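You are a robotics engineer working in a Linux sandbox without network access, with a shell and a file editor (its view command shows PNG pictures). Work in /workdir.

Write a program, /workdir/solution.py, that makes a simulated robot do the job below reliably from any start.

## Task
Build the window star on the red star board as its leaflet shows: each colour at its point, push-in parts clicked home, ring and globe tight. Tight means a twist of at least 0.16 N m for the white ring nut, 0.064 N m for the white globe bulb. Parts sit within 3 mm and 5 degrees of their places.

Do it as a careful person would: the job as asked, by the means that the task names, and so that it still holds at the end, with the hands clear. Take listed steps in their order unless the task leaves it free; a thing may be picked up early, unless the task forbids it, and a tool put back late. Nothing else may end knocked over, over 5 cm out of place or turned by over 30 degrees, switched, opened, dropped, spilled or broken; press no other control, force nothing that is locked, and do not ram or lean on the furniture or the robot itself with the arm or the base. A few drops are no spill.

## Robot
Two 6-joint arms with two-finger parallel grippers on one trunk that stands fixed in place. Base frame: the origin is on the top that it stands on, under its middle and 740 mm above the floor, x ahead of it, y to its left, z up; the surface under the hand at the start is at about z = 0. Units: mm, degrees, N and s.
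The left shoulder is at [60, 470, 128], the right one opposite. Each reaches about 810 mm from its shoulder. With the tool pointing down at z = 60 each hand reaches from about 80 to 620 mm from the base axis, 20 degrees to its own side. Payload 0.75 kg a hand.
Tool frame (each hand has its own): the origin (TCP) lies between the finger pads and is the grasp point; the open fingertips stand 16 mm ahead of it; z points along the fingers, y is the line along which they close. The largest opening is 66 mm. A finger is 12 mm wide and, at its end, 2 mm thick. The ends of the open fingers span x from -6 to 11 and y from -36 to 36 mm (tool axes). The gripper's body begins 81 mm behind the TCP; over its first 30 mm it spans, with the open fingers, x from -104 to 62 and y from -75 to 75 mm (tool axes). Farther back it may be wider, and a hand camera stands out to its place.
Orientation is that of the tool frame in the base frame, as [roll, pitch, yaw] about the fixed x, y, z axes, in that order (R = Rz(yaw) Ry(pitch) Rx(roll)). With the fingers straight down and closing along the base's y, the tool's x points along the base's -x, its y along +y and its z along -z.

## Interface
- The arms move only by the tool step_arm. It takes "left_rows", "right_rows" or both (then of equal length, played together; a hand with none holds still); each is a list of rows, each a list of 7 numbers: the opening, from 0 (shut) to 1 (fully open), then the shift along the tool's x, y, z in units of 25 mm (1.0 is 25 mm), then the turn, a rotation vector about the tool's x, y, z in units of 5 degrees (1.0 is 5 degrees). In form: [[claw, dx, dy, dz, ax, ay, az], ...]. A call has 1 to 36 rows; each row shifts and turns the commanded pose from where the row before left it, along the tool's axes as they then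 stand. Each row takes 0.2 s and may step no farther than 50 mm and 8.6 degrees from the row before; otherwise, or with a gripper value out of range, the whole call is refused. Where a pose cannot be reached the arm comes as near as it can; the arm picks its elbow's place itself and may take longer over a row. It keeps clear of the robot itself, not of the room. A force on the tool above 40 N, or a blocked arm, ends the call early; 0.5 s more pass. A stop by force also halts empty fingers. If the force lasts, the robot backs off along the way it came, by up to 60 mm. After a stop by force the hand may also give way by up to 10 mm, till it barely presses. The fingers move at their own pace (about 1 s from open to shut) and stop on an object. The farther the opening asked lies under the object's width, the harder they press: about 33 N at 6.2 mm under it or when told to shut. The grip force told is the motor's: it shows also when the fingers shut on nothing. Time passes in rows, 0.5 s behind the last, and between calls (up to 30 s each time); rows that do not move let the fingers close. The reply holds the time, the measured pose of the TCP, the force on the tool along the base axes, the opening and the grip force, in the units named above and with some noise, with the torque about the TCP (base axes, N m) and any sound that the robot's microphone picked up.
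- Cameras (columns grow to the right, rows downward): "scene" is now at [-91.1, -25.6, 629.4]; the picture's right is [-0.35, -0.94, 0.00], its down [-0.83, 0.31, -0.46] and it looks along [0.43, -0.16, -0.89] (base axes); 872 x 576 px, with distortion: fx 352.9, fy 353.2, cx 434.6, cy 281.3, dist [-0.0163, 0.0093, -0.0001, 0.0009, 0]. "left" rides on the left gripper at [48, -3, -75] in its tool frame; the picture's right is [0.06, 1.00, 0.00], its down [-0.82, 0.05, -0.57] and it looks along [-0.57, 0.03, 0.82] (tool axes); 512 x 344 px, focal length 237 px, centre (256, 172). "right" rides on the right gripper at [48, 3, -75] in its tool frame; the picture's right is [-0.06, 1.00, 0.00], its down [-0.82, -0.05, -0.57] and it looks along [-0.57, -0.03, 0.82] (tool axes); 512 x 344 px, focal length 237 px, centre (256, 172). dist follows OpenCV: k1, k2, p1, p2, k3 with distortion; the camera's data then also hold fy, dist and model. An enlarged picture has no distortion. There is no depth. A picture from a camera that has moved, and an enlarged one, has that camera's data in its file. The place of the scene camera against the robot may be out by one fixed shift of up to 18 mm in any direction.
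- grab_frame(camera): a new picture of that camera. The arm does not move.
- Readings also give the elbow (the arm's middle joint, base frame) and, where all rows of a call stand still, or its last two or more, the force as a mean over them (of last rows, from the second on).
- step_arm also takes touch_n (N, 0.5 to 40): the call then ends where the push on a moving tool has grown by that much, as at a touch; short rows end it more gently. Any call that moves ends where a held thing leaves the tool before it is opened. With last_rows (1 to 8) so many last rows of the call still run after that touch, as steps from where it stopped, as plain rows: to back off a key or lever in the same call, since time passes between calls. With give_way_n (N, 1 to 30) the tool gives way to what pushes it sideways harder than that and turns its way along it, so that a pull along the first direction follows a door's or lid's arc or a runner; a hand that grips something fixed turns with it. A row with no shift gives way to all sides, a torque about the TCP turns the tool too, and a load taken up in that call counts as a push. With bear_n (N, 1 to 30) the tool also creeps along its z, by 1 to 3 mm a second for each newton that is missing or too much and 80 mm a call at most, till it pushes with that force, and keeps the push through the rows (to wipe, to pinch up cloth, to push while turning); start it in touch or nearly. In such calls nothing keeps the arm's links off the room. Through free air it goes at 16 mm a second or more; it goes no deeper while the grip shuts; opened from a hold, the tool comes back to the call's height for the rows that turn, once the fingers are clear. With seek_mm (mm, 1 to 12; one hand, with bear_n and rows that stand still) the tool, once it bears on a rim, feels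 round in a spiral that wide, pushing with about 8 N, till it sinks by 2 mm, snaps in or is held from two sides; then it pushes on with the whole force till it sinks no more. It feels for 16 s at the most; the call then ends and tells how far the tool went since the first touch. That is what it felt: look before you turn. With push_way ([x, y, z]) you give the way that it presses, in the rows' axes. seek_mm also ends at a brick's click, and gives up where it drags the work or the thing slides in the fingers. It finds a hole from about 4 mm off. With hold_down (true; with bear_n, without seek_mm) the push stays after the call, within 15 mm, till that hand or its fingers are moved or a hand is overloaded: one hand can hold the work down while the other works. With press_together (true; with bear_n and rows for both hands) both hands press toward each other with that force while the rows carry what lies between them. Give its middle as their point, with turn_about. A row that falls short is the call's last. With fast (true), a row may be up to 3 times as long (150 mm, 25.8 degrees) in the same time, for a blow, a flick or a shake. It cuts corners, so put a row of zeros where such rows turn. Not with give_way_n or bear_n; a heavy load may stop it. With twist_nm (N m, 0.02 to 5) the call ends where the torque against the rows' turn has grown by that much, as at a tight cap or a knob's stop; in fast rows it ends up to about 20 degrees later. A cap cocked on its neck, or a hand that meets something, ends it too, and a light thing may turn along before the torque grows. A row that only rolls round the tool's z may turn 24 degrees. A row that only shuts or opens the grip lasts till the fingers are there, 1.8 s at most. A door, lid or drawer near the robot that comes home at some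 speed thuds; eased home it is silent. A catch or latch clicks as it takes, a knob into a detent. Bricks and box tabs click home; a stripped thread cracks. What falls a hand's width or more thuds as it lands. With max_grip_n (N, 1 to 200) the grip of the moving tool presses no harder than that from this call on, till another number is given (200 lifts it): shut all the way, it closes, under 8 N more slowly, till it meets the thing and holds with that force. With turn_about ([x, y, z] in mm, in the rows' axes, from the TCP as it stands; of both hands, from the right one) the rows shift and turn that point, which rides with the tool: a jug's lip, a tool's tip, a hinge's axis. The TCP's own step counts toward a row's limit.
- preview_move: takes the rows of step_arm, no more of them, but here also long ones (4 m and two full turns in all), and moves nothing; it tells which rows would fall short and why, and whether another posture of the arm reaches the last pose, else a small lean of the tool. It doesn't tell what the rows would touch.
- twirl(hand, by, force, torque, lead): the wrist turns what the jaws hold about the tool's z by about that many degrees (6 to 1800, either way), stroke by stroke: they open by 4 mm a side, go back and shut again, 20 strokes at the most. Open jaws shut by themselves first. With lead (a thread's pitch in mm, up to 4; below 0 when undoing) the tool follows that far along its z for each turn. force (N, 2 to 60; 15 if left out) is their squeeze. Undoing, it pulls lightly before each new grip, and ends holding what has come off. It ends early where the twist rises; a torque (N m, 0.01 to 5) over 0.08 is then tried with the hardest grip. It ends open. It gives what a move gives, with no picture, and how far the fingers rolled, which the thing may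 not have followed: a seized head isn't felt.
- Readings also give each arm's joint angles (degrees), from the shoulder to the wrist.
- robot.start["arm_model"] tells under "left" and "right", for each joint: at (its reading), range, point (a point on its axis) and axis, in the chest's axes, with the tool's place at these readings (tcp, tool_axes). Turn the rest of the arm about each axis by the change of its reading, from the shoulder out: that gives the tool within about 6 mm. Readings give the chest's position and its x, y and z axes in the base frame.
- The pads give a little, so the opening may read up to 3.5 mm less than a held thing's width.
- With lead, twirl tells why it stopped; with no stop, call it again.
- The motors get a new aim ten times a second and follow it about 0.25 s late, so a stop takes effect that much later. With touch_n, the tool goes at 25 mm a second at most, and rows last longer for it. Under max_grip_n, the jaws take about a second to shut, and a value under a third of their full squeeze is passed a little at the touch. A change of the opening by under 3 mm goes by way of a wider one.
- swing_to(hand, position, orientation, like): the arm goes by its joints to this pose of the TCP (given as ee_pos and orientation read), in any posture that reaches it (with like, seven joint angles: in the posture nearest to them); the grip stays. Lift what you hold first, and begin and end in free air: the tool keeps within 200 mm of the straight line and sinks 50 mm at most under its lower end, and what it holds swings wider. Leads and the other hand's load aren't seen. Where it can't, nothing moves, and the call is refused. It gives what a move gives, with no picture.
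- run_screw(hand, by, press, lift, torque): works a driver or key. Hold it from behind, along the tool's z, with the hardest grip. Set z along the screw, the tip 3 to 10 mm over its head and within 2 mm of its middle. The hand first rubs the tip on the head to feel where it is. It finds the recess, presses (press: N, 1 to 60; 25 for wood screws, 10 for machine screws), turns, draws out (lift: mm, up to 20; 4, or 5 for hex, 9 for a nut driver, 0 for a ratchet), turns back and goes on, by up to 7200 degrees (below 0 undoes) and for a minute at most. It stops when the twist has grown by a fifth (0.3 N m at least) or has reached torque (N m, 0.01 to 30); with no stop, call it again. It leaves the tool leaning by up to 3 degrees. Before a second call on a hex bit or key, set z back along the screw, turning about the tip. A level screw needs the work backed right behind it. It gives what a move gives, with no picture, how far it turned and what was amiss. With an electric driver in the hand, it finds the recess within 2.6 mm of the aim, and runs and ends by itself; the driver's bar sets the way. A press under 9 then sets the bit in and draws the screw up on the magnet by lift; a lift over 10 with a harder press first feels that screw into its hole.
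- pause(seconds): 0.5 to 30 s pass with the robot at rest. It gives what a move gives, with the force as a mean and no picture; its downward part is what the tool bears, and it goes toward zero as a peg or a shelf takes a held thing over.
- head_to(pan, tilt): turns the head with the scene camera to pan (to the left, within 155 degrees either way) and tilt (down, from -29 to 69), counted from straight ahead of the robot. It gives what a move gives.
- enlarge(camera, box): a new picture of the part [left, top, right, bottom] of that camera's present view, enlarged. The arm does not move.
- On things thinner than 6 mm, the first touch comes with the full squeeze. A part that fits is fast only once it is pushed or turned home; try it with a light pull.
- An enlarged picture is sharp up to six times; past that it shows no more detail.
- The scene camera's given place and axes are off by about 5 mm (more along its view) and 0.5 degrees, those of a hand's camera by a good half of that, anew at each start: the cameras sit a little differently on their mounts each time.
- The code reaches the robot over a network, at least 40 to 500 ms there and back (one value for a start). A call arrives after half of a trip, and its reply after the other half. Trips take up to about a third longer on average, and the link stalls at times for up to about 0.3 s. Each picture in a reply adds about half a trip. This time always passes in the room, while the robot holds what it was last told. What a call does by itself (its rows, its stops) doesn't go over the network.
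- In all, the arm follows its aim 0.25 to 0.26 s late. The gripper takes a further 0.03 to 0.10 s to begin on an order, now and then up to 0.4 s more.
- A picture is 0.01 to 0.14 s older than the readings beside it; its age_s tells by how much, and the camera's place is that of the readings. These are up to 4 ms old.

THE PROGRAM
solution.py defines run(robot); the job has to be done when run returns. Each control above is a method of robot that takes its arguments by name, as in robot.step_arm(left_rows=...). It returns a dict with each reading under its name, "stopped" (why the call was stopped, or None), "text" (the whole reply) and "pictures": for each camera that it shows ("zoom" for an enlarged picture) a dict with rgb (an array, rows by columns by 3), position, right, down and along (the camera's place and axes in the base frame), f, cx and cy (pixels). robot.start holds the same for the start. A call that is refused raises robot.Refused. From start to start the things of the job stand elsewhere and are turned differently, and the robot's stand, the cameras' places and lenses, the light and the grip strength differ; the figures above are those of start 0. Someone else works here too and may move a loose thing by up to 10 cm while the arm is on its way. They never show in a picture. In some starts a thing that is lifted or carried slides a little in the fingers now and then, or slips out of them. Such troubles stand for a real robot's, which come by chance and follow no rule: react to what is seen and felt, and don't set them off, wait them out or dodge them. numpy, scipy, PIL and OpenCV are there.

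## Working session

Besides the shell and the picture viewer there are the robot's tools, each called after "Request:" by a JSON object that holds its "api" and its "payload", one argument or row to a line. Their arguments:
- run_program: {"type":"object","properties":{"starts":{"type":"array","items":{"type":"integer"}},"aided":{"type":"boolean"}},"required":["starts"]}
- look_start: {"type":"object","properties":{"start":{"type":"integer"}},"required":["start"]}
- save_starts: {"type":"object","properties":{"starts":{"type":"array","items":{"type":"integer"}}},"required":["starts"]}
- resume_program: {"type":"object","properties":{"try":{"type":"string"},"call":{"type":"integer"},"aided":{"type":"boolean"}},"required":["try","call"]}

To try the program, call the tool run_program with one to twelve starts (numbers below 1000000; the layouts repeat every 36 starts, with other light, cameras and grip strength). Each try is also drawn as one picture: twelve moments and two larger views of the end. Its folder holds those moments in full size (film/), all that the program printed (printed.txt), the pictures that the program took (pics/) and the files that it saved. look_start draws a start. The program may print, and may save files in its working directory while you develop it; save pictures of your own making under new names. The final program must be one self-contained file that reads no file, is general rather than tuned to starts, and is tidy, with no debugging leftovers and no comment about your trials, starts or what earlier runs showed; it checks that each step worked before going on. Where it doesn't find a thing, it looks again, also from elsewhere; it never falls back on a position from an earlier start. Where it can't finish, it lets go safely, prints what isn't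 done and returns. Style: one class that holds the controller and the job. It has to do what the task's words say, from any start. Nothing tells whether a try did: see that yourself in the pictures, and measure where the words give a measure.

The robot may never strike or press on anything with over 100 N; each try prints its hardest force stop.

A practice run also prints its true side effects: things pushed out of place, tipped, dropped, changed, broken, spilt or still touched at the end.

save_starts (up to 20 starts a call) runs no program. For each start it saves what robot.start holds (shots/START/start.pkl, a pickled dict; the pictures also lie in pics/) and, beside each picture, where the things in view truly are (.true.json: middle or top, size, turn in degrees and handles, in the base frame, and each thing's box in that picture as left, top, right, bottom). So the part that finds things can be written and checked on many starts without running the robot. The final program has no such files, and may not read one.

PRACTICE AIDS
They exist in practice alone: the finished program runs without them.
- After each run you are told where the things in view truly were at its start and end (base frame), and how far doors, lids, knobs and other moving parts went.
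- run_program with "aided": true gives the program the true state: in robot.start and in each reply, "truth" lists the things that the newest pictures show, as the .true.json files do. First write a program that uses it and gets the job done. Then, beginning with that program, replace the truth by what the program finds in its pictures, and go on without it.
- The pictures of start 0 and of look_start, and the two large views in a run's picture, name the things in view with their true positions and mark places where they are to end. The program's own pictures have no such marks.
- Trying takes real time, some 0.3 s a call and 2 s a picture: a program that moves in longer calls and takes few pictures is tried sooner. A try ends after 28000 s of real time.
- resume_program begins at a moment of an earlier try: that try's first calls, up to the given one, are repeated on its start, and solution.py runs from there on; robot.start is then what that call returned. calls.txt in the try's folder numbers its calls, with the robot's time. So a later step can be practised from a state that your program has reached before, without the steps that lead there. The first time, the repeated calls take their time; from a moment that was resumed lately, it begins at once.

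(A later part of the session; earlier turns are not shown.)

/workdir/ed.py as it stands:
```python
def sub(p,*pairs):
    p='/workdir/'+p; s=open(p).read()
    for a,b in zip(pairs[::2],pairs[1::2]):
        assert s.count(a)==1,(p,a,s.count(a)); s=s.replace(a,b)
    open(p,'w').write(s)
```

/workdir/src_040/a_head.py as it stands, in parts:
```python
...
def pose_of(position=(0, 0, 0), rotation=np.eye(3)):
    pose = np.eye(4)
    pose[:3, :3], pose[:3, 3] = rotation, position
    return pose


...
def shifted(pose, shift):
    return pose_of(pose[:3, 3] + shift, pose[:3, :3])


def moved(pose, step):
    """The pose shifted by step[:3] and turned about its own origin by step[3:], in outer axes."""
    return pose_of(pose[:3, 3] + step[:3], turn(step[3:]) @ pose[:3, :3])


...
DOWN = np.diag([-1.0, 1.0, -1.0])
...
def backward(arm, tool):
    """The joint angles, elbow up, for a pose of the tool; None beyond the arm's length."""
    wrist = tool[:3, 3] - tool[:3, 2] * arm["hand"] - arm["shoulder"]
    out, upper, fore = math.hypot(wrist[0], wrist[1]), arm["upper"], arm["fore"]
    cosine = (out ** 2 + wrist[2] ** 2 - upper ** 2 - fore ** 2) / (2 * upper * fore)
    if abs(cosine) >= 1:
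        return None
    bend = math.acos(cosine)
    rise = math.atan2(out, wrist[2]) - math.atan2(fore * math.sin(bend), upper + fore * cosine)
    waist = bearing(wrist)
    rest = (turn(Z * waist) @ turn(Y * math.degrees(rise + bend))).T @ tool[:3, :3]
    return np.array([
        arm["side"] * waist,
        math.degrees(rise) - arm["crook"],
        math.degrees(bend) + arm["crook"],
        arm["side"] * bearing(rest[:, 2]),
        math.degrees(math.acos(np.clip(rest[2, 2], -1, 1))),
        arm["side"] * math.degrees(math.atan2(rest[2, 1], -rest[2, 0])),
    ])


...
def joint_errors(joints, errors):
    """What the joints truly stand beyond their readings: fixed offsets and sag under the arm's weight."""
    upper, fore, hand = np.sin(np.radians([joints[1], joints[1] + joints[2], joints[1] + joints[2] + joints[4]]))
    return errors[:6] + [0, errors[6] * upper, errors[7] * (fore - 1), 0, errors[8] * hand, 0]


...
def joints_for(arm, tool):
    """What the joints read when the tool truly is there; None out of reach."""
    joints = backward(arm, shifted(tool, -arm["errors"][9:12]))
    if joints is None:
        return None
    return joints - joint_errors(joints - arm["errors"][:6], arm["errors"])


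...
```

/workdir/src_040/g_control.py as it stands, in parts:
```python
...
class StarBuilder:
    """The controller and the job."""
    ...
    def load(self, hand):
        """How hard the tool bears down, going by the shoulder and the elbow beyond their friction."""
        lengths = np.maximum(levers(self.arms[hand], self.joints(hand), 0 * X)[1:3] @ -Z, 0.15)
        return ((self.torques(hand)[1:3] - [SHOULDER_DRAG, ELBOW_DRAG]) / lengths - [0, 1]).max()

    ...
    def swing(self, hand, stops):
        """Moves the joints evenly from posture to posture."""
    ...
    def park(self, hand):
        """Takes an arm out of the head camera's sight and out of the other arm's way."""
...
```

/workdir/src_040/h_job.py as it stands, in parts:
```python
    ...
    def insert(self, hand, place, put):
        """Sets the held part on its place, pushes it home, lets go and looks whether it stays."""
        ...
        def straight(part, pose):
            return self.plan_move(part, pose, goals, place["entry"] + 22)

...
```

View /workdir/shots/148/pics/000_scene.png

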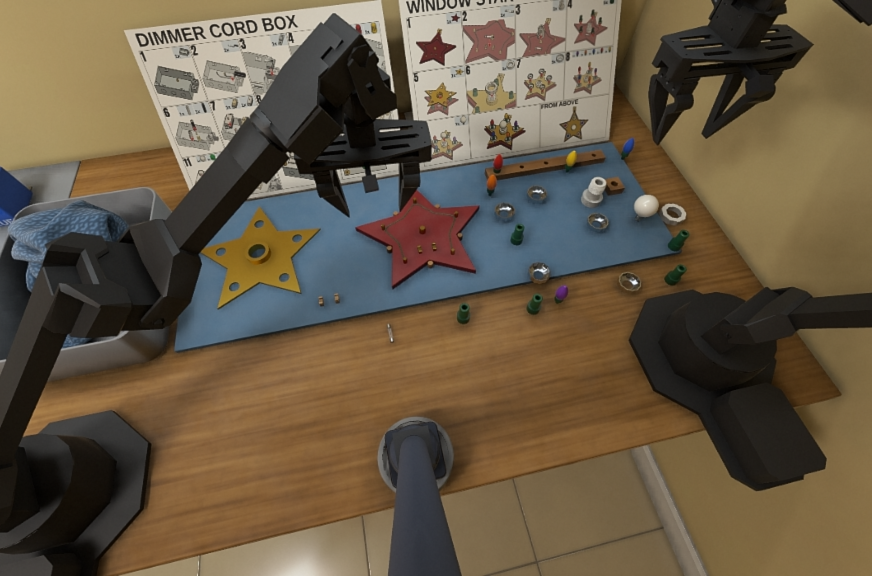

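```bash
cd /workdir && cat src/h_job.py
```

```text
    # ------------------------------------------------------------ taking and placing

    def close_view(self, hand, kind, centre, margin):
        """A hand's picture that a part fills."""
        shape = SHAPES[kind]
        if kind == "star":
            return self.hand_view(hand)
        return self.hand_view(hand, centre, max(shape["high"], shape["radius"]) + margin)

    def look_at(self, hand, part):
        """Measures a part from close by; returns (merit, pose)."""
        kind = part["kind"]
        view = self.close_view(hand, kind, part["pose"][:3, 3], 20)
        score, pose = max((refit(view, kind, pose) for pose in (part["pose"], *part["others"])),
                          key=lambda found: found[0])
        D.note('look', kind, step_between(part["pose"], pose), score, D.err(kind, pose)); D.dump('look_' + kind, view, pose=pose, prior=part["pose"])  #dev
        return score, pose

    def reach_round(self, hand, tool, run_in):
        """Lowers the open fingers to a pose, or onto the bench just above it, and shuts them lightly.

        Returns how far off they are.
        """
        def miss():
            return carry(tool, hold["pinch"]) - carry(self.tool(hand), hold["pinch"])

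        hold = self.arms[hand]["hold"]
        self.move(hand, shifted(tool, Z * (run_in + 7)))
        self.lower(hand, tool, hold["pinch"], 1.0, 1, run_in)
        for _ in range(3):
            if -miss()[2] > 9:
                raise RuntimeError("the fingers do not get down to the part")
            if not -2.2 < -miss()[2] < 0.9 and self.load(hand) < 4:
                self.move(hand, shifted(self.tool(hand), miss()), rest=1)
                D.note('  last', miss(), self.load(hand))  #dev
        if self.load(hand) > 2:
            self.ease(hand)
        self.grip(hand, 0, 8)
        return miss()

    def grasp(self, hand, part, tool):
        """Takes hold of a part from the hover over it."""
        arm, hold = self.arms[hand], self.arms[hand]["hold"]
        tight = min(clearance(self.room(part), shifted(tool, Z * 9), finger_boxes(hold["opening"]))) < 5
        run_in = 19 if tight else 7
        if np.linalg.norm(step_between(self.tool(hand), hover_over(tool))[:2]) > 5:
            self.move(hand, hover_over(tool))
        if abs(self.reach_round(hand, tool, run_in) @ unit(np.cross(tool[:3, 1], Z))) > min(2 + hold["width"] / 10, 4):
            D.note('  REGRASP', step_between(tool, self.tool(hand)))  #dev
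            self.grip(hand, hold["opening"])
            self.reach_round(hand, shifted(tool, Z * 0.8), run_in)
        for _ in range(2):
            if self.width(hand) > hold["width"] + 5:
                self.grip(hand, hold["opening"])
                self.move(hand, shifted(self.tool(hand), Z * 3), rest=1)
                self.grip(hand, 0, 8)
        held = inverse(self.tool(hand)) @ part["pose"]
        arm["held"] = shifted(held, -Y * carry(inverse(self.tool(hand)) @ tool, hold["pinch"])[1])
        self.grip(hand, 0)
        D.note('grip', self.width(hand), step_between(inverse(tool) @ part["pose"], arm["held"]), D.err(part["kind"], part["pose"]))  #dev
        if not 0.6 * hold["width"] < self.width(hand) < hold["width"] + 6:
            raise RuntimeError("the fingers did not close on the part")

    def take(self, plan):
        """Picks a part up; returns False instead if another grip is called for, or if it has clicked home."""
        hand, part, grip = plan["hand"], plan["part"], plan["grip"]
        arm, planned = self.arms[hand], part["pose"]
        D.note('PLAN', part["kind"], hand, plan["cost"], part["pose"][:3, 3], 'tilts', *[round(angle_between(a[:3, 2], -Z)) for a in (-part["pose"], part["pose"] @ plan["grip"], plan["put"])], 'open', plan["hold"]["opening"], 'rest', None if plan["rest"] is None else plan["rest"][:3, 3], 'merit', part["merit"], len(part["others"]))  #dev
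        self.use(hand)
        arm.update(hold=plan["hold"], opening=plan["hold"]["opening"])
        self.failed.append(planned @ grip)
        self.travel(hand, hover_over(planned @ grip))
        score, pose = self.look_at(hand, part)
        if score < 0.5:
            raise RuntimeError("the part is not where it was")
        part.update(pose=pose, others=[], merit=1.0)
        self.lost.discard(part["kind"])
        if not differ(part["kind"], planned, pose):
            self.misses += 1
            self.grasp(hand, part, pose @ grip)
            self.claim_click(part)
            if part["placed"]:
                self.let_go(hand)
            else:
                arm["part"] = part
                self.move(hand, shifted(self.tool(hand), Z * 40))
            self.misses = 0
        self.failed.pop()
        return arm["part"] is part

    def measure_held(self, hand, view):
        """Finds how the part sits in the fingers, where it may have slid or turned."""
        arm = self.arms[hand]
        kind = arm["part"]["kind"]
        inside = dict(view, pose=true_mount(arm), cover=view["cover"] * (kind == "star"))
        found = fit_held(inside, kind, arm["held"])
        D.note('held', step_between(arm["held"], found["pose"]), found["share"], D.err(kind, self.tool(hand) @ found["pose"])); D.dump('held_' + kind, inside, pose=found["pose"], prior=arm["held"])  #dev
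        if found["share"] < 0.2:
            raise RuntimeError("the part cannot be made out in the fingers")
        arm["held"] = found["pose"]

    def sight_place(self, hand, place, put):
        """Measures the held part and its place with the same camera; returns how far the place seems shifted."""
        arm, kind = self.arms[hand], place["kind"]
        hover = shifted(put, Z * (place["entry"] + 22))
        if place["socket"] is None:
            self.travel(hand, hover)
            view, seat, board = self.hand_view(hand), place["poses"][0][:3, 3], None
            if kind != "star":
                cover_up(view, SHAPES[kind], self.tool(hand) @ arm["held"], 4)
                board = self.sight_board(hand, view)
                view = self.close_view(hand, kind, (self.tool(hand) @ arm["held"])[:3, 3], 12)
            self.measure_held(hand, view)
            return np.zeros(3) if board is None else carry(board, seat) - carry(self.board, seat)
        shape, centre = place["socket"][0], carry(self.board, place["socket"][1])
        self.travel(hand, plan_peek(self.room(arm["part"]), arm, hover, centre + shape["edges"][0]))
        view = self.close_view(hand, kind, 0.75 * (self.tool(hand) @ arm["held"])[:3, 3] + 0.25 * centre, 17)
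        self.measure_held(hand, view)
        cover_up(view, SHAPES[kind], self.tool(hand) @ arm["held"])
        doubt, spreads = [2, 2, 0.5, 0.5, 0.5, 0.1], [1, 0.6, 0.4, 0.25, 0.2]
        found = max((fit([view], shape, pose_of(centre + shift), doubt, spreads, pose_of(centre))
                     for shift in (0 * X, *(2 * heading(angle) for angle in range(0, 360, 60)))),
                    key=lambda found: found["count"])
        D.note('mouth', found["pose"][:3, 3] - centre, found["share"], found["count"]); D.dump('mouth_' + kind, view, pose=found["pose"], shape=shape)  #dev
        return found["pose"][:3, 3] - centre if found["count"] > 25 else np.zeros(3)

    def press(self, hand, goal, tip, entry, force):
        """Slides the held part down until it clicks or withstands a force; returns its height above the goal.

        Where the part resists, the joints are aimed so that the push goes straight down. On the rim of
        its place it is pushed more lightly and rocked a little.
        """
        def height():
            return (carry(self.tool(hand), tip) - carry(goal, tip))[2]

        arm, push, rocking, clicks = self.arms[hand], 0.0, 0.0, self.heard["snap"]
        for count in range(50):
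            before = height()
            stride = 5 if 8 < before < entry - 5 else 2.5
            joints = joints_for(arm, shifted(goal, rocking * heading(110 * count) + Z * (before - stride)))
            self.follow(hand, [joints + give(arm, joints) * push], 48, free=False)
            load, on_rim, rocking = self.load(hand), height() > np.clip(entry - 3, 5.5, 11), 0.0
            D.note('  push', push, carry(self.tool(hand), tip) - carry(goal, tip), load, D.near(arm["part"]["kind"], goal @ arm["held"]) if arm["part"] else '')  #dev
            if self.heard["snap"] > clicks or height() < -9:
                break
            moving = before - height() > 0.8
            if load < 1.5 and (height() > entry or not moving):
                self.learn_slack(hand, joints + give(arm, joints) * push)
                push = 0.0
            elif moving:
                push = min(push, max(load - 1, 0))
            elif load > (min(1.5 * force, 11) if on_rim else force):
                break
            else:
                push, rocking = push + (2 if push < 6 else 4), 1.2 * on_rim
        return height()

    def let_go(self, hand):
        """Opens the fingers as far as there is room, and lifts them clear."""
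        arm = self.arms[hand]
        self.ease(hand)
        if arm["part"]:
            arm["part"]["pose"], arm["part"] = self.tool(hand) @ arm["held"], None
        self.grip(hand, arm["opening"] or max(arm["hold"]["opening"], self.width(hand) + 8))
        if self.width(hand) < arm["opening"] - 3:
            D.note('  WEDGED', self.width(hand), arm["opening"])  #dev
            self.grip(hand, self.width(hand) - 3)
        self.move(hand, hover_over(self.tool(hand)))

    def check_stays(self, hand, part):
        if self.look_at(hand, part)[0] < 0.3:
            part["placed"] = False
            raise RuntimeError("the part did not stay on its place")

    def insert(self, hand, place, put):
        """Sets the held part on its place, pushes it home, lets go and looks whether it stays."""
        arm, kind, entry = self.arms[hand], place["kind"], place["entry"]
        part, planned = arm["part"], arm["held"]
        for attempt in range(6):
            groping = math.sqrt(max(attempt - 1, 0)) * heading(137 * (attempt + len(self.failed)))
            shift = self.sight_place(hand, place, put) + groping
            seats = [shifted(self.board @ pose, shift) for pose in place["poses"]]
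            if differ(kind, planned, arm["held"]):
                put, planned = plan_put(self.room(part), arm, seats, entry + 22)[1], arm["held"]
                if put is None:
                    break
                continue
            seat = seated(kind, put @ arm["held"], seats)
            goal, clicks = seat @ inverse(arm["held"]), self.heard["snap"]
            tip = carry(arm["held"], Z * (0 if kind == "fuse" else SHAPES[kind]["low"]))
            self.lower(hand, shifted(goal, Z * (entry + 2)), tip, 0.6)
            height = self.press(hand, goal, tip, entry, place["force"])
            D.note('PRESSED', kind, attempt, height, self.heard["snap"] - clicks)  #dev
            clicked = self.heard["snap"] > clicks
            if clicked or height < (entry / 2 if kind == "cup" else 5):
                part.update(placed=True, place=place, turned=0.0)
                self.let_go(hand)
                part["pose"] = seat
                if not clicked:
                    self.check_stays(hand, part)
                return
            self.ease(hand)
            self.move(hand, shifted(self.tool(hand), Z * (entry + 15 - height)))
        self.failed += [put] * (put is not None)
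        raise RuntimeError("the part does not go home")

    def set_down(self, hand, put, goal):
        """Puts the held part down on the bench."""
        arm, kind = self.arms[hand], self.arms[hand]["part"]["kind"]
        self.travel(hand, shifted(put, Z * 25))
        tool = seated(kind, put @ arm["held"], [goal]) @ inverse(arm["held"])
        self.lower(hand, shifted(tool, Z * 4), PINCH, 2.0, 1)
        self.press(hand, tool, PINCH, 2, 2.5)
        self.let_go(hand)

    def put_aside(self, hand):
        arm = self.arms[hand]
        room = self.room(arm["part"])
        _, put, goal = plan_put(room, arm, [pose for pose, _ in stopovers(room, arm["part"]["kind"])], 25)
        if put is None:
            put = pose_of(stopovers(room, "nut")[0][0][:3, 3], DOWN)
            lowest = min(carry(put @ arm["held"], SHAPES[arm["part"]["kind"]]["hull"])[:, 2].min(), put[2, 3] - 16)
            put = shifted(put, Z * (put[2, 3] - 6 - lowest))
            goal = put @ arm["held"]
        self.set_down(hand, put, goal)

    def clicks_owed(self):
        """How many of the parts that clicked home have been heard to pop loose again."""
        pushed_in = sum(part["placed"] and part["place"]["force"] == FIRM for part in self.parts)
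        return pushed_in - self.heard["snap"] + self.heard["pop"]

    def claim_click(self, part):
        """Counts a part as home if it lies on a place of its kind and a click is not yet accounted for."""
        for place in STEPS:
            open_to_it = place["kind"] == part["kind"] and place["force"] == FIRM and self.part_on(place) is None
            if open_to_it and self.clicks_owed() < 0 and overlap(part, {"pose": self.board @ place["poses"][0]}, 8):
                part.update(placed=True, place=place, pose=self.board @ place["poses"][0])

    def press_fuse(self, hand, part):
        """Pushes the fuse down into its clips with the tips of the shut fingers."""
        tip, rotation = np.array([3.7, 0, 16]), self.board[:3, :3] @ DOWN
        tool = pose_of(part["pose"][:3, 3] + Z * SHAPES["fuse"]["radius"] - rotation @ tip, rotation)
        self.use(hand)
        self.arms[hand].update(hold=HOLDS["fuse"], opening=1.0)
        self.travel(hand, hover_over(tool))
        self.lower(hand, shifted(tool, Z * 9), tip, 0.8)
        self.press(hand, tool, tip, 7, AGAIN)
        self.let_go(hand)

    def press_gripped(self, part):
        """Grips a part on its place and pushes it down."""
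        plan = self.plan_move(part, part["pose"], [part["pose"]], 25)
        if plan is not NO_PLAN:
            hand, tool = plan["hand"], part["pose"] @ plan["grip"]
            self.use(hand)
            self.arms[hand].update(hold=plan["hold"], opening=plan["hold"]["opening"])
            self.travel(hand, hover_over(tool))
            self.check_stays(hand, part)
            self.grasp(hand, part, tool)
            self.press(hand, self.tool(hand), PINCH, 0, FIRM if part["kind"] in ("holder", "globe") else AGAIN)
            self.let_go(hand)

    def press_again(self, places, owed=0):
        """Pushes on the parts at these places, twice over, for as long as more than so many clicks are owed."""
        for part in filter(None, map(self.part_on, 2 * places)):
            if self.clicks_owed() <= owed:
                return
            D.note('AGAIN', part["kind"], self.clicks_owed())  #dev
            if part["kind"] == "fuse":
                self.press_fuse("right", part)
            else:
                self.press_gripped(part)

    # ------------------------------------------------------------ screwing

    def tighten(self, hand, twist):
        """Turns on bit by bit until the part withstands twice a twist or the fingers slip; tells if it is tight."""
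        twists = []
        self.grip(hand, 0)
        while len(twists) < 28 and sum(twists[-3:]) < 3 * 2 * twist:
            self.roll(hand, 1.3, 10, rest=3)
            twists.append(self.reading[f"{hand}_moment"][2] - WRIST_DRAG)
        D.note('  tighten', np.array(twists))  #dev
        return len(twists) < 28 or np.mean(twists[-6:]) > 1.2 * twist

    def screw(self, hand, part):
        """Turns a part down its thread, stroke by stroke, until it is tight."""
        arm, hold, place = self.arms[hand], HOLDS[part["kind"]], part["place"]
        self.use(hand)
        for _ in range(9):
            sunk = min(part["turned"] / 360 * PITCH, place["thread"])
            position = part["pose"][:3, 3] + Z * (hold["height"] + hold["pinch"][2] - sunk)
            joints = joints_for(arm, pose_of(position, DOWN))
            tool = tool_at(arm, np.r_[joints[:5], -167 * arm["side"]])
            arm.update(hold=hold, opening=hold["opening"])
            if np.abs(step_between(self.tool(hand), tool)).max() > 12:
                self.travel(hand, shifted(tool, Z * 30))
            miss = step_between(self.tool(hand), tool)
            if np.linalg.norm(miss[:2]) > 1.4 or abs(miss[2]) > 2.5:
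                self.lower(hand, tool, hold["pinch"], 0.7, 2)
            self.ease(hand)
            self.grip(hand, 0, 15)
            if self.width(hand) < 0.8 * hold["width"]:
                part["placed"] = False
                raise RuntimeError("the part has come off its thread")
            joints = self.joints(hand)
            self.follow(hand, [joints + give(arm, joints) * LIGHT], 15, free=False)
            stopped = self.roll(hand, 304, 10, twist_nm=0.11)
            part["turned"] += (self.joints(hand)[5] - joints[5]) * arm["side"]
            D.note('stroke', stopped, part["turned"], self.width(hand), step_between(tool, self.tool(hand))[:3], D.near(part["kind"], part["pose"]))  #dev
            tight = stopped and self.tighten(hand, place["twist"])
            if tight and part["turned"] / 360 * PITCH > 0.6 * place["thread"]:
                part.update(tight=True, pose=shifted(part["pose"], -Z * place["thread"]))
                self.grip(hand, hold["opening"])
                self.move(hand, hover_over(self.tool(hand)))
                return
            if tight:
                self.roll(hand, (joints[5] - self.joints(hand)[5]) * arm["side"] - 8, 10)
                part["turned"] = 0.0
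            self.ease(hand)
            self.grip(hand, hold["opening"])
            self.roll(hand, (joints[5] - self.joints(hand)[5]) * arm["side"], 23)
        part["placed"] = False
        raise RuntimeError("the thread does not take")

    # ------------------------------------------------------------ the order of work

    def plan_move(self, part, pose, goals, lift, hold=None):
        """The best way for either hand to take a part from a pose to one of these goals."""
        room, hold, best = self.room(part), hold or HOLDS[part["kind"]], NO_PLAN
        for hand, bias in (("right", 0), ("left", 2)):
            if best["cost"] > 6:
                plan = plan_transfer(room, self.arms[hand], part["kind"], hold, pose, goals, lift)
                best = min(best, dict(plan, cost=plan["cost"] + bias, hand=hand, part=part, rest=None), key=cost_of)
        return best

    def plan_stopover(self, part, onward=None):
        """The best way to put a part down elsewhere.

        onward gives the cost of going on from there; without it, the part is to get out of the way.
        """
        kind, best = part["kind"], NO_PLAN
        holds = [(HOLDS[kind], 4), *((hold, 7) for hold in SPARE_HOLDS.get(kind, ()))]
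        spots = stopovers(self.room(part if onward or kind == "star" else None), kind)
        for (hold, toll), (pose, rest) in itertools.product(holds, spots):
            plan = self.plan_move(part, part["pose"], [pose], 25, hold) if toll < best["cost"] else NO_PLAN
            if plan["cost"] + toll < best["cost"]:
                cost = plan["cost"] + toll + (onward(rest) if onward else 0)
                best = min(best, dict(plan, cost=cost, rest=rest), key=cost_of)
        return best

    def plan_clearing(self, parts, reach):
        """The way to move the nearest loose thing within reach away from these parts."""
        def gap(other):
            return min(gap_between(part, other) for part in parts)

        neighbours = [other for other in self.parts if not other["placed"] and gap(other) < reach
                      and all(other is not part for part in parts)]
        plans = map(self.plan_stopover, sorted(neighbours, key=gap))
        return next((plan for plan in plans if plan is not NO_PLAN), NO_PLAN)

    def choose(self, place):
        """The best next move towards filling a place: straight there, by a stopover, or by moving a neighbour."""
        def straight(part, pose):
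            return self.plan_move(part, pose, goals, place["entry"] + 22)

        def trusted(plan):
            if plan is NO_PLAN:
                return math.inf
            return plan["cost"] + 20 * max(0.85 - plan["part"]["merit"], 0) + 2 * self.doubts(plan["part"])

        goals, best = [self.board @ pose for pose in place["poses"]], NO_PLAN
        parts = sorted(self.loose(place["kind"]),
                       key=lambda part: np.linalg.norm(part["pose"][:3, 3] - goals[0][:3, 3]))
        for part in parts:
            if trusted(best) > 3 and (part["kind"] != "fuse" or lies_flat(self.room(), part["pose"])):
                best = min(best, straight(part, part["pose"]), key=trusted)
        for part in parts:
            if best["cost"] > 14:
                best = min(best, self.plan_stopover(part, lambda rest: straight(part, rest)["cost"]), key=trusted)
        if best is NO_PLAN:
            best = self.plan_clearing(parts, 55)
        elif self.misses > 1:
            clearing = self.plan_clearing([best["part"]], 15)
            best = best if clearing is NO_PLAN else clearing
        if best is NO_PLAN:
            self.failed += [pose_of(part["pose"][:3, 3]) for part in parts]
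            raise RuntimeError("no hand can get at the part")
        return best

    def relocate(self, plan):
        """Takes a part to a stopover; tells whether the planned grip would do."""
        if not self.take(plan):
            return False
        self.set_down(plan["hand"], plan["put"], plan["goal"])
        plan["part"]["pose"] = plan["rest"]
        return True

    def uncover(self, kind):
        """Moves away the loose part that is likeliest to hide one of this kind; returns where to look next."""
        def suspicion(part):
            view = self.scene_view(part["pose"][:3, 3], 70)
            stray = stray_colour(self.room(), view, LOOKS[kind][0], part, self.parts)
            D.note('  stray', part["kind"], part["pose"][:3, 3], stray)  #dev
            return (stray + 20) * SHAPES[part["kind"]]["radius"] * (2 - abs(part["pose"][2, 2]))

        suspects = [part for part in self.parts if not part["placed"] and part["kind"] not in (kind, "star")
                    and self.doubts(part) < 2 and not any(overlap(part, other, 30) for other in self.cleared)]
        for part, _ in itertools.product(sorted(suspects, key=suspicion, reverse=True), range(2)):
            plan, spot = self.plan_stopover(part), part["pose"][:3, 3]
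            if plan is not NO_PLAN and self.relocate(plan):
                self.cleared.append(part)
                return spot
        return self.last_seen

    def advance(self, place):
        """Makes one move towards filling a place."""
        if not self.loose(place["kind"]):
            raise RuntimeError("the part is nowhere to be seen")
        plan = self.choose(place)
        hand, part = plan["hand"], plan["part"]
        self.last_seen = part["pose"][:3, 3]
        if plan["rest"] is not None:
            self.relocate(plan)
            return
        if not self.take(plan):
            return
        clicks, owed = self.heard["snap"], self.clicks_owed()
        try:
            self.insert(hand, place, plan["put"])
            if place["force"] == FIRM:
                self.press_again([place], owed)
        finally:
            part["placed"] &= place["force"] != FIRM or self.heard["snap"] > clicks
        if not part["placed"]:
            raise RuntimeError("the part does not click")

    def free_hands(self):
        """Puts down what is still held, opens the fingers and lifts them clear."""
        for hand, arm in self.arms.items():
            for _ in range(3):
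                try:
                    if arm["part"] and not arm["part"]["placed"] and self.width(hand) > 0.25 * arm["hold"]["width"]:
                        self.move(hand, shifted(self.tool(hand), Z * 20))
                        self.put_aside(hand)
                    elif arm["part"]:
                        arm["part"], self.last_seen = None, self.tool(hand)[:3, 3]
                    if self.tool(hand)[2, 3] < 150 and arm["hold"]:
                        self.let_go(hand)
                    break
                except TROUBLES as trouble:
                    print(f"While freeing the {hand} hand: {trouble}.")

    def part_on(self, place):
        return next((part for part in self.parts if part["placed"] and part["place"] is place), None)

    def done(self, place):
        part = self.part_on(place)
        return part is not None and (place["twist"] is None or part.get("tight", False))

    def open_places(self):
        return [place for place in STEPS if not self.done(place)]

    def fill(self, place):
        """Works on a place until it is done; after any trouble it looks the bench over and goes on."""
        troubled = False
        for _ in range(16):
            try:
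                if troubled and self.part_on(place) is None:
                    self.search(place["kind"], self.last_seen)
                troubled = False
                if self.part_on(place) is None:
                    self.advance(place)
                elif not self.done(place):
                    self.screw("right", self.part_on(place))
                for layer in LAYERS:
                    if any(place is other for other in layer) and all(map(self.done, layer)):
                        self.press_again(layer)
            except TROUBLES as trouble:
                print(f"{NAMES[place['kind']]}: {trouble}.")
                D.note('TROUBLE', place["kind"], trouble, '' if type(trouble) is RuntimeError else 'CRASH ' + traceback.format_exc())  #dev
                troubled = True
                self.free_hands()
            if self.done(place):
                D.state(self, f'DONE {place["kind"]} {D.near(place["kind"], self.part_on(place)["pose"])}')  #dev
                return
        raise RuntimeError(f"gave up on the {NAMES[place['kind']]}")

    def build(self):
        try:
            for hand in self.arms:
                self.park(hand)
            self.find_board()
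            self.survey()
            for _ in range(2 * len(STEPS)):
                if self.open_places():
                    self.fill(self.open_places()[0])
        except TROUBLES as trouble:
            print(f"Stopped: {trouble}.")
        self.free_hands()
        for hand in self.arms:
            try:
                self.park(hand)
            except TROUBLES as trouble:
                print(f"The {hand} hand could not be parked: {trouble}.")
        missing = Counter(NAMES[place["kind"]] for place in self.open_places())
        missing += Counter({"part that popped loose": self.clicks_owed()})
        if missing:
            print("Not done: " + ", ".join(f"{count} {name}" for name, count in missing.items()) + ".")
        else:
            print("The star is built.")
        D.note('END', dict(missing), dict(self.heard))  #dev


def run(robot):
    StarBuilder(robot).build()
```

```bash
cd /workdir && grep -n "backward\|joints_for" src/*.py && cat > exp/t5.py <<'EOF'
import pickle,glob,sys
sys.path.insert(0,'.')
import numpy as np
np.set_printoptions(precision=1,suppress=True,linewidth=200)
L=[];R=[]
for p in sorted(glob.glob('shots/*/start.pkl'),key=lambda s:int(s.split('/')[1])):
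    st=pickle.load(open(p,'rb'))
    n=int(p.split('/')[1])
    L.append([n]+st['left_ee_pos']+st['left_joint angles']); R.append([n]+st['right_ee_pos']+st['right_joint angles'])
L=np.array(L);R=np.array(R)
print(len(L))
for A in (L,R):
    print(A.min(0));print(A.max(0)); print(A[np.argsort(A[:,7])][:8])
EOF
python exp/t5.py
```

```text
src/a_head.py:141:def backward(arm, tool):
src/a_head.py:170:    arm["aim"] = forward(arm, backward(arm, read) + USUAL_SLACK)
src/a_head.py:191:def joints_for(arm, tool):
src/a_head.py:193:    joints = backward(arm, shifted(tool, -arm["errors"][9:12]))
src/f_plan.py:114:    joints = joints_for(arm, tool)
src/f_plan.py:147:        if strain(arm, lifted) < max(strain(arm, tool), 8) and joints_for(arm, lifted)[2] > min(joints[2], 50) - 1:
src/f_plan.py:148:            return joints_for(arm, lifted)
src/g_control.py:42:        return backward(self.arms[hand], self.arms[hand]["read"])
src/g_control.py:103:            joints, ahead = self.joints(hand), backward(arm, arm["aim"]) - self.joints(hand)
src/g_control.py:115:        path = [joints_for(self.arms[hand], moved(start, step * (k + 1) / count)) for k in range(count)]
src/g_control.py:155:        arm, joints = self.arms[hand], joints_for(self.arms[hand], goal)
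src/g_control.py:331:            self.swing(hand, [joints_for(arm, goal)])
src/h_job.py:140:            joints = joints_for(arm, shifted(goal, rocking * heading(110 * count) + Z * (before - stride)))
src/h_job.py:293:            joints = joints_for(arm, pose_of(position, DOWN))
38
[  0.  287.5  -5.4 201.7  -0.4  -3.8   0.   13.6  -0.1  85.4  -0.4]
[174.  396.3 472.3 295.8  64.4  48.9   0.   99.4   0.1 118.8  63.9]
[[148.  287.5  -5.4 218.8  64.4  48.9   0.   13.6   0.1 118.8  63.9]
 [159.  287.8  -5.1 219.2  64.4  48.5   0.   14.3   0.  118.3  63.9]
 [  5.  288.2  -4.4 222.2  64.3  46.6   0.   17.5   0.  116.5  63.9]
 [171.  287.5  -3.3 218.3  64.3  46.1   0.   19.3   0.1 116.1  63.7]
 [ 10.  288.5  -2.3 221.5  64.2  45.1   0.   20.5   0.1 115.3  63.8]
 [  8.  396.3 468.8 295.8   0.3  -2.2   0.   79.6  -0.1 103.8   0.1]
 [  9.  396.1 468.6 288.9   0.3  -2.6   0.   81.3  -0.1 102.4   0.2]
 [ 14.  395.8 470.6 284.6   0.   -2.7   0.   82.3  -0.1 101.6   0.2]]
[   0.   239.8 -491.5  243.    -4.4  -27.4    0.    79.1   -0.1   92.9   -4.4]
[ 174.   386.  -281.4  352.2   37.1   -5.3    0.   110.5    0.1  115.    36.9]
[[ 157.   328.1 -489.   350.8   -4.   -12.     0.    79.1   -0.1  113.9   -4.1]
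 [   4.   277.6 -313.6  343.7   35.7  -12.7    0.    81.3   -0.1  112.5   35.6]
 [  16.   289.1 -304.   331.7   36.   -10.7    0.    81.7   -0.1  110.    35.9]
 [  12.   339.9 -479.5  331.4   -1.9  -11.3    0.    82.4   -0.1  109.9   -2. ]
 [   7.   274.  -316.9  340.3   35.6  -13.8    0.    83.     0.   111.8   35.4]
 [ 159.   377.2 -428.7  294.6    7.4   -5.6    0.    83.7    0.   103.     7.3]
 [   2.   346.3 -445.2  319.5    5.   -10.6    0.    84.1   -0.1  107.6    4.9]
 [ 174.   309.7 -281.4  291.4   37.1   -7.1    0.    85.9    0.   102.2   36.9]]
```

```bash
cd /workdir && sed -n 105,175p src/f_plan.py && python - <<'EOF'
from ed import sub
sub('src/a_head.py',
'''    """The joint angles, elbow up, for a pose of the tool; None beyond the arm's length."""''',
'''    """The joint angles, elbow up, for a pose of the tool; beyond its length the arm is straight."""''',
'''    cosine = (out ** 2 + wrist[2] ** 2 - upper ** 2 - fore ** 2) / (2 * upper * fore)
    if abs(cosine) >= 1:
        return None
''',
'''    cosine = max(min((out ** 2 + wrist[2] ** 2 - upper ** 2 - fore ** 2) / (2 * upper * fore), 1), -1)
''',
'''    if joints is None:
        return None
    return joints - joint_errors(joints - arm["errors"][:6], arm["errors"])
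''',
'''    if not 0.01 < joints[2] - arm["crook"] < 179.99:
        return None
    return joints - joint_errors(joints - arm["errors"][:6], arm["errors"])


def reach(arm, tool):
    """The joint readings for a pose that the tool has to get to."""
    joints = joints_for(arm, tool)
    if joints is None:
        raise RuntimeError("out of reach")
    return joints
''')
sub('src/g_control.py',
'''        path = [joints_for(self.arms[hand], moved(start, step * (k + 1) / count)) for k in range(count)]
        if any(joints is None for joints in path):
            raise RuntimeError("out of reach")
''',
'''        path = [posture(self.arms[hand], moved(start, step * (k + 1) / count)) for k in range(count)]
''',
'''        arm, joints = self.arms[hand], joints_for(self.arms[hand], goal)
        if joints is None:
            raise RuntimeError("out of reach")
''',
'''        arm, joints = self.arms[hand], posture(self.arms[hand], goal)
''',
'self.swing(hand, [joints_for(arm, goal)])', 'self.swing(hand, [posture(arm, goal)])')
sub('src/a_head.py','def reach(arm, tool):','def posture(arm, tool):')
sub('src/h_job.py','joints = joints_for(arm, shifted(goal, rocking','joints = posture(arm, shifted(goal, rocking',
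'joints = joints_for(arm, pose_of(position, DOWN))','joints = posture(arm, pose_of(position, DOWN))')
EOF
grep -n "posture" src/*.py; ./final.sh; awk 'length>120' solution.py; python - <<'EOF'
import pickle,glob,sys
import numpy as np
np.set_printoptions(precision=1,suppress=True,linewidth=200)
import solution as S
class R:
    class Refused(Exception): pass
    def step_arm(self,**k):
        rows=np.array(list(k.values())[0]); self.log.append((len(rows),round(np.linalg.norm(rows[:,1:4],axis=1).max()*25,1),round(np.linalg.norm(rows[:,4:],axis=1).max()*5,1))); return dict(self.start)
for p in sorted(glob.glob('shots/*/start.pkl'),key=lambda s:int(s.split('/')[1])):
    r=R(); r.start=pickle.load(open(p,'rb')); r.log=[]
    b=S.StarBuilder(r)
    for h in b.arms: b.park(h)
    if p.split('/')[1] in('148','159','5','0'): print(p,r.log,b.joints('left'))
EOF
```

```text
    _, askew, outward = unit(tool[:3, 3] * [1, 1, 0]) @ tool[:3, :3]
    leaning = math.hypot(*tool[:2, 3]) - 113 - 0.55 * tool[2, 3] - 48 * abs(askew) - 100 * max(0.4 + outward, 0)
    anyhow = np.linalg.norm(carry(tool, (-8, 0, -50)) + (15, 7 * arm["side"], 0)) - 202
    corner = arm["shoulder"][1] + arm["errors"][10] + 300 * arm["side"] * np.sin(np.radians(joints[:2])).prod()
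    return min(corner - arm["wall"] - 65, max(leaning, anyhow))


def strain(arm, tool):
    """How awkward a pose of the tool is; infinite where the arm cannot hold it."""
    joints = joints_for(arm, tool)
    if joints is None:
        return math.inf
    spare = np.minimum(joints - arm["range"][:, 0], arm["range"][:, 1] - joints).min()
    bend, gap = joints[2] - arm["crook"], arm_gap(arm, joints)
    if spare < 5 or bend < 20 or joints[4] < 14 or gap < 0:
        return math.inf
    return (2 * ramp(spare, 15, 5) + 6 * ramp(bend, 60, 20) ** 2 + 3 * ramp(joints[4], 40, 14) ** 2
            + 10 * ramp(gap, 22, 0) ** 2 + abs(joints[3]) / 60 + abs(joints[5]) / 200)


def hover_over(tool):
    return shifted(tool, 25 * Z - 20 * tool[:3, 2])


def pose_cost(room, arm, tools, opening):
    """How awkward and how tight a row of tool poses is; infinite if one of them will not do."""
    cost = max(strain(arm, tool) for tool in (*tools[:2], tools[-1]))
    gaps = np.full(3, math.inf)
    for tool in tools if cost < math.inf else ():
        gaps = np.minimum(gaps, [min(clearance(room, tool, BODY)), *clearance(room, tool, finger_boxes(opening))])
        if (gaps < [5, -2.5, 0]).any():
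            return math.inf
    body, floor, aside = gaps
    return cost + 10 * ramp(body, 22, 5) ** 2 + 10 * ramp(floor, -0.3, -2.5) + 13 * ramp(aside, 9, 0) ** 2


def raised(arm, joints, height):
    """A posture with the tool lifted to a height, and drawn in or out as far as that takes."""
    tool = tool_at(arm, joints)
    inward = unit((arm["shoulder"] - tool[:3, 3]) * [1, 1, 0])
    for distance in sorted(range(-120, 200, 15), key=abs):
        lifted = shifted(tool, Z * max(height - tool[2, 3], 0) + inward * distance)
        if strain(arm, lifted) < max(strain(arm, tool), 8) and joints_for(arm, lifted)[2] > min(joints[2], 50) - 1:
            return joints_for(arm, lifted)
    return joints


def route(room, arm, start, goal, opening, load):
    """The postures by which the arm gets clear from one to another; load holds balls in the tool's frame."""
    def gap(joints):
        tool = tool_at(arm, joints)
        gaps = [arm_gap(arm, joints), *clearance(room, tool, BODY), *clearance(room, tool, finger_boxes(opening))]
        if load is not None:
            gaps.append(load_clearance(room, np.c_[carry(tool, load[:, :3]), load[:, 3]]))
        return min(gaps)

    def shortfall(stops):
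        worst = 0.0
        for first, second in zip(stops, stops[1:]):
            count = math.ceil((np.abs(second - first) * [1, 1, 1, 0.5, 0.5, 0.3]).max() / 2.5) + 1
            for joints in np.linspace(first, second, count + 1)[1:]:
                wanted = min(22, *(own - 1 + 1.5 * np.abs(joints - end).max() for end, own in ends))
                worst = max(worst, wanted - gap(joints))
        return worst

    ends, best = [(start, gap(start)), (goal, gap(goal))], None
    for height, tucked in ((0, False), (115, False), (170, False), (230, False), (170, True), (0, True)):
        stops = [start, raised(arm, start, height), raised(arm, goal, height), goal]
        if tucked:
            stops[2:2] = [np.array([max(end[0], 12), -15, 100, 0, 95, end[5]]) for end in (start, goal)]
        lacking = shortfall(stops)
src/a_head.py:197:def posture(arm, tool):
src/f_plan.py:142:    """A posture with the tool lifted to a height, and drawn in or out as far as that takes."""
src/f_plan.py:153:    """The postures by which the arm gets clear from one to another; load holds balls in the tool's frame."""
src/g_control.py:115:        path = [posture(self.arms[hand], moved(start, step * (k + 1) / count)) for k in range(count)]
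src/g_control.py:119:        """Moves the joints evenly from posture to posture."""
src/g_control.py:153:        arm, joints = self.arms[hand], posture(self.arms[hand], goal)
src/g_control.py:327:            self.swing(hand, [posture(arm, goal)])
src/h_job.py:140:            joints = posture(arm, shifted(goal, rocking * heading(110 * count) + Z * (before - stride)))
src/h_job.py:293:            joints = posture(arm, pose_of(position, DOWN))
  2284  14084 115327 solution.py
shots/0/start.pkl [(6, np.float64(36.3), np.float64(1.3)), (6, np.float64(37.2), np.float64(0.6))] [-0.3 -3.7 89.9  0.1 94.9 -0.2]
shots/5/start.pkl [(6, np.float64(31.8), np.float64(0.6)), (21, np.float64(39.1), np.float64(0.4))] [ 64.3  46.2  18.4   0.1 116.1  63.9]
shots/148/start.pkl [(4, np.float64(31.9), np.float64(1.4)), (21, np.float64(39.3), np.float64(0.4))] [ 64.4  50.1  11.2   0.  120.   63.9]
shots/159/start.pkl [(6, np.float64(32.4), np.float64(0.5)), (21, np.float64(39.2), np.float64(0.4))] [ 64.4  48.2  15.   -0.  118.   64. ]
```

```bash
cd /workdir && rm -rf src_041 && cp -r src src_041 && cp solution.py tmp/final_041.py
```

```text
(no output)
```

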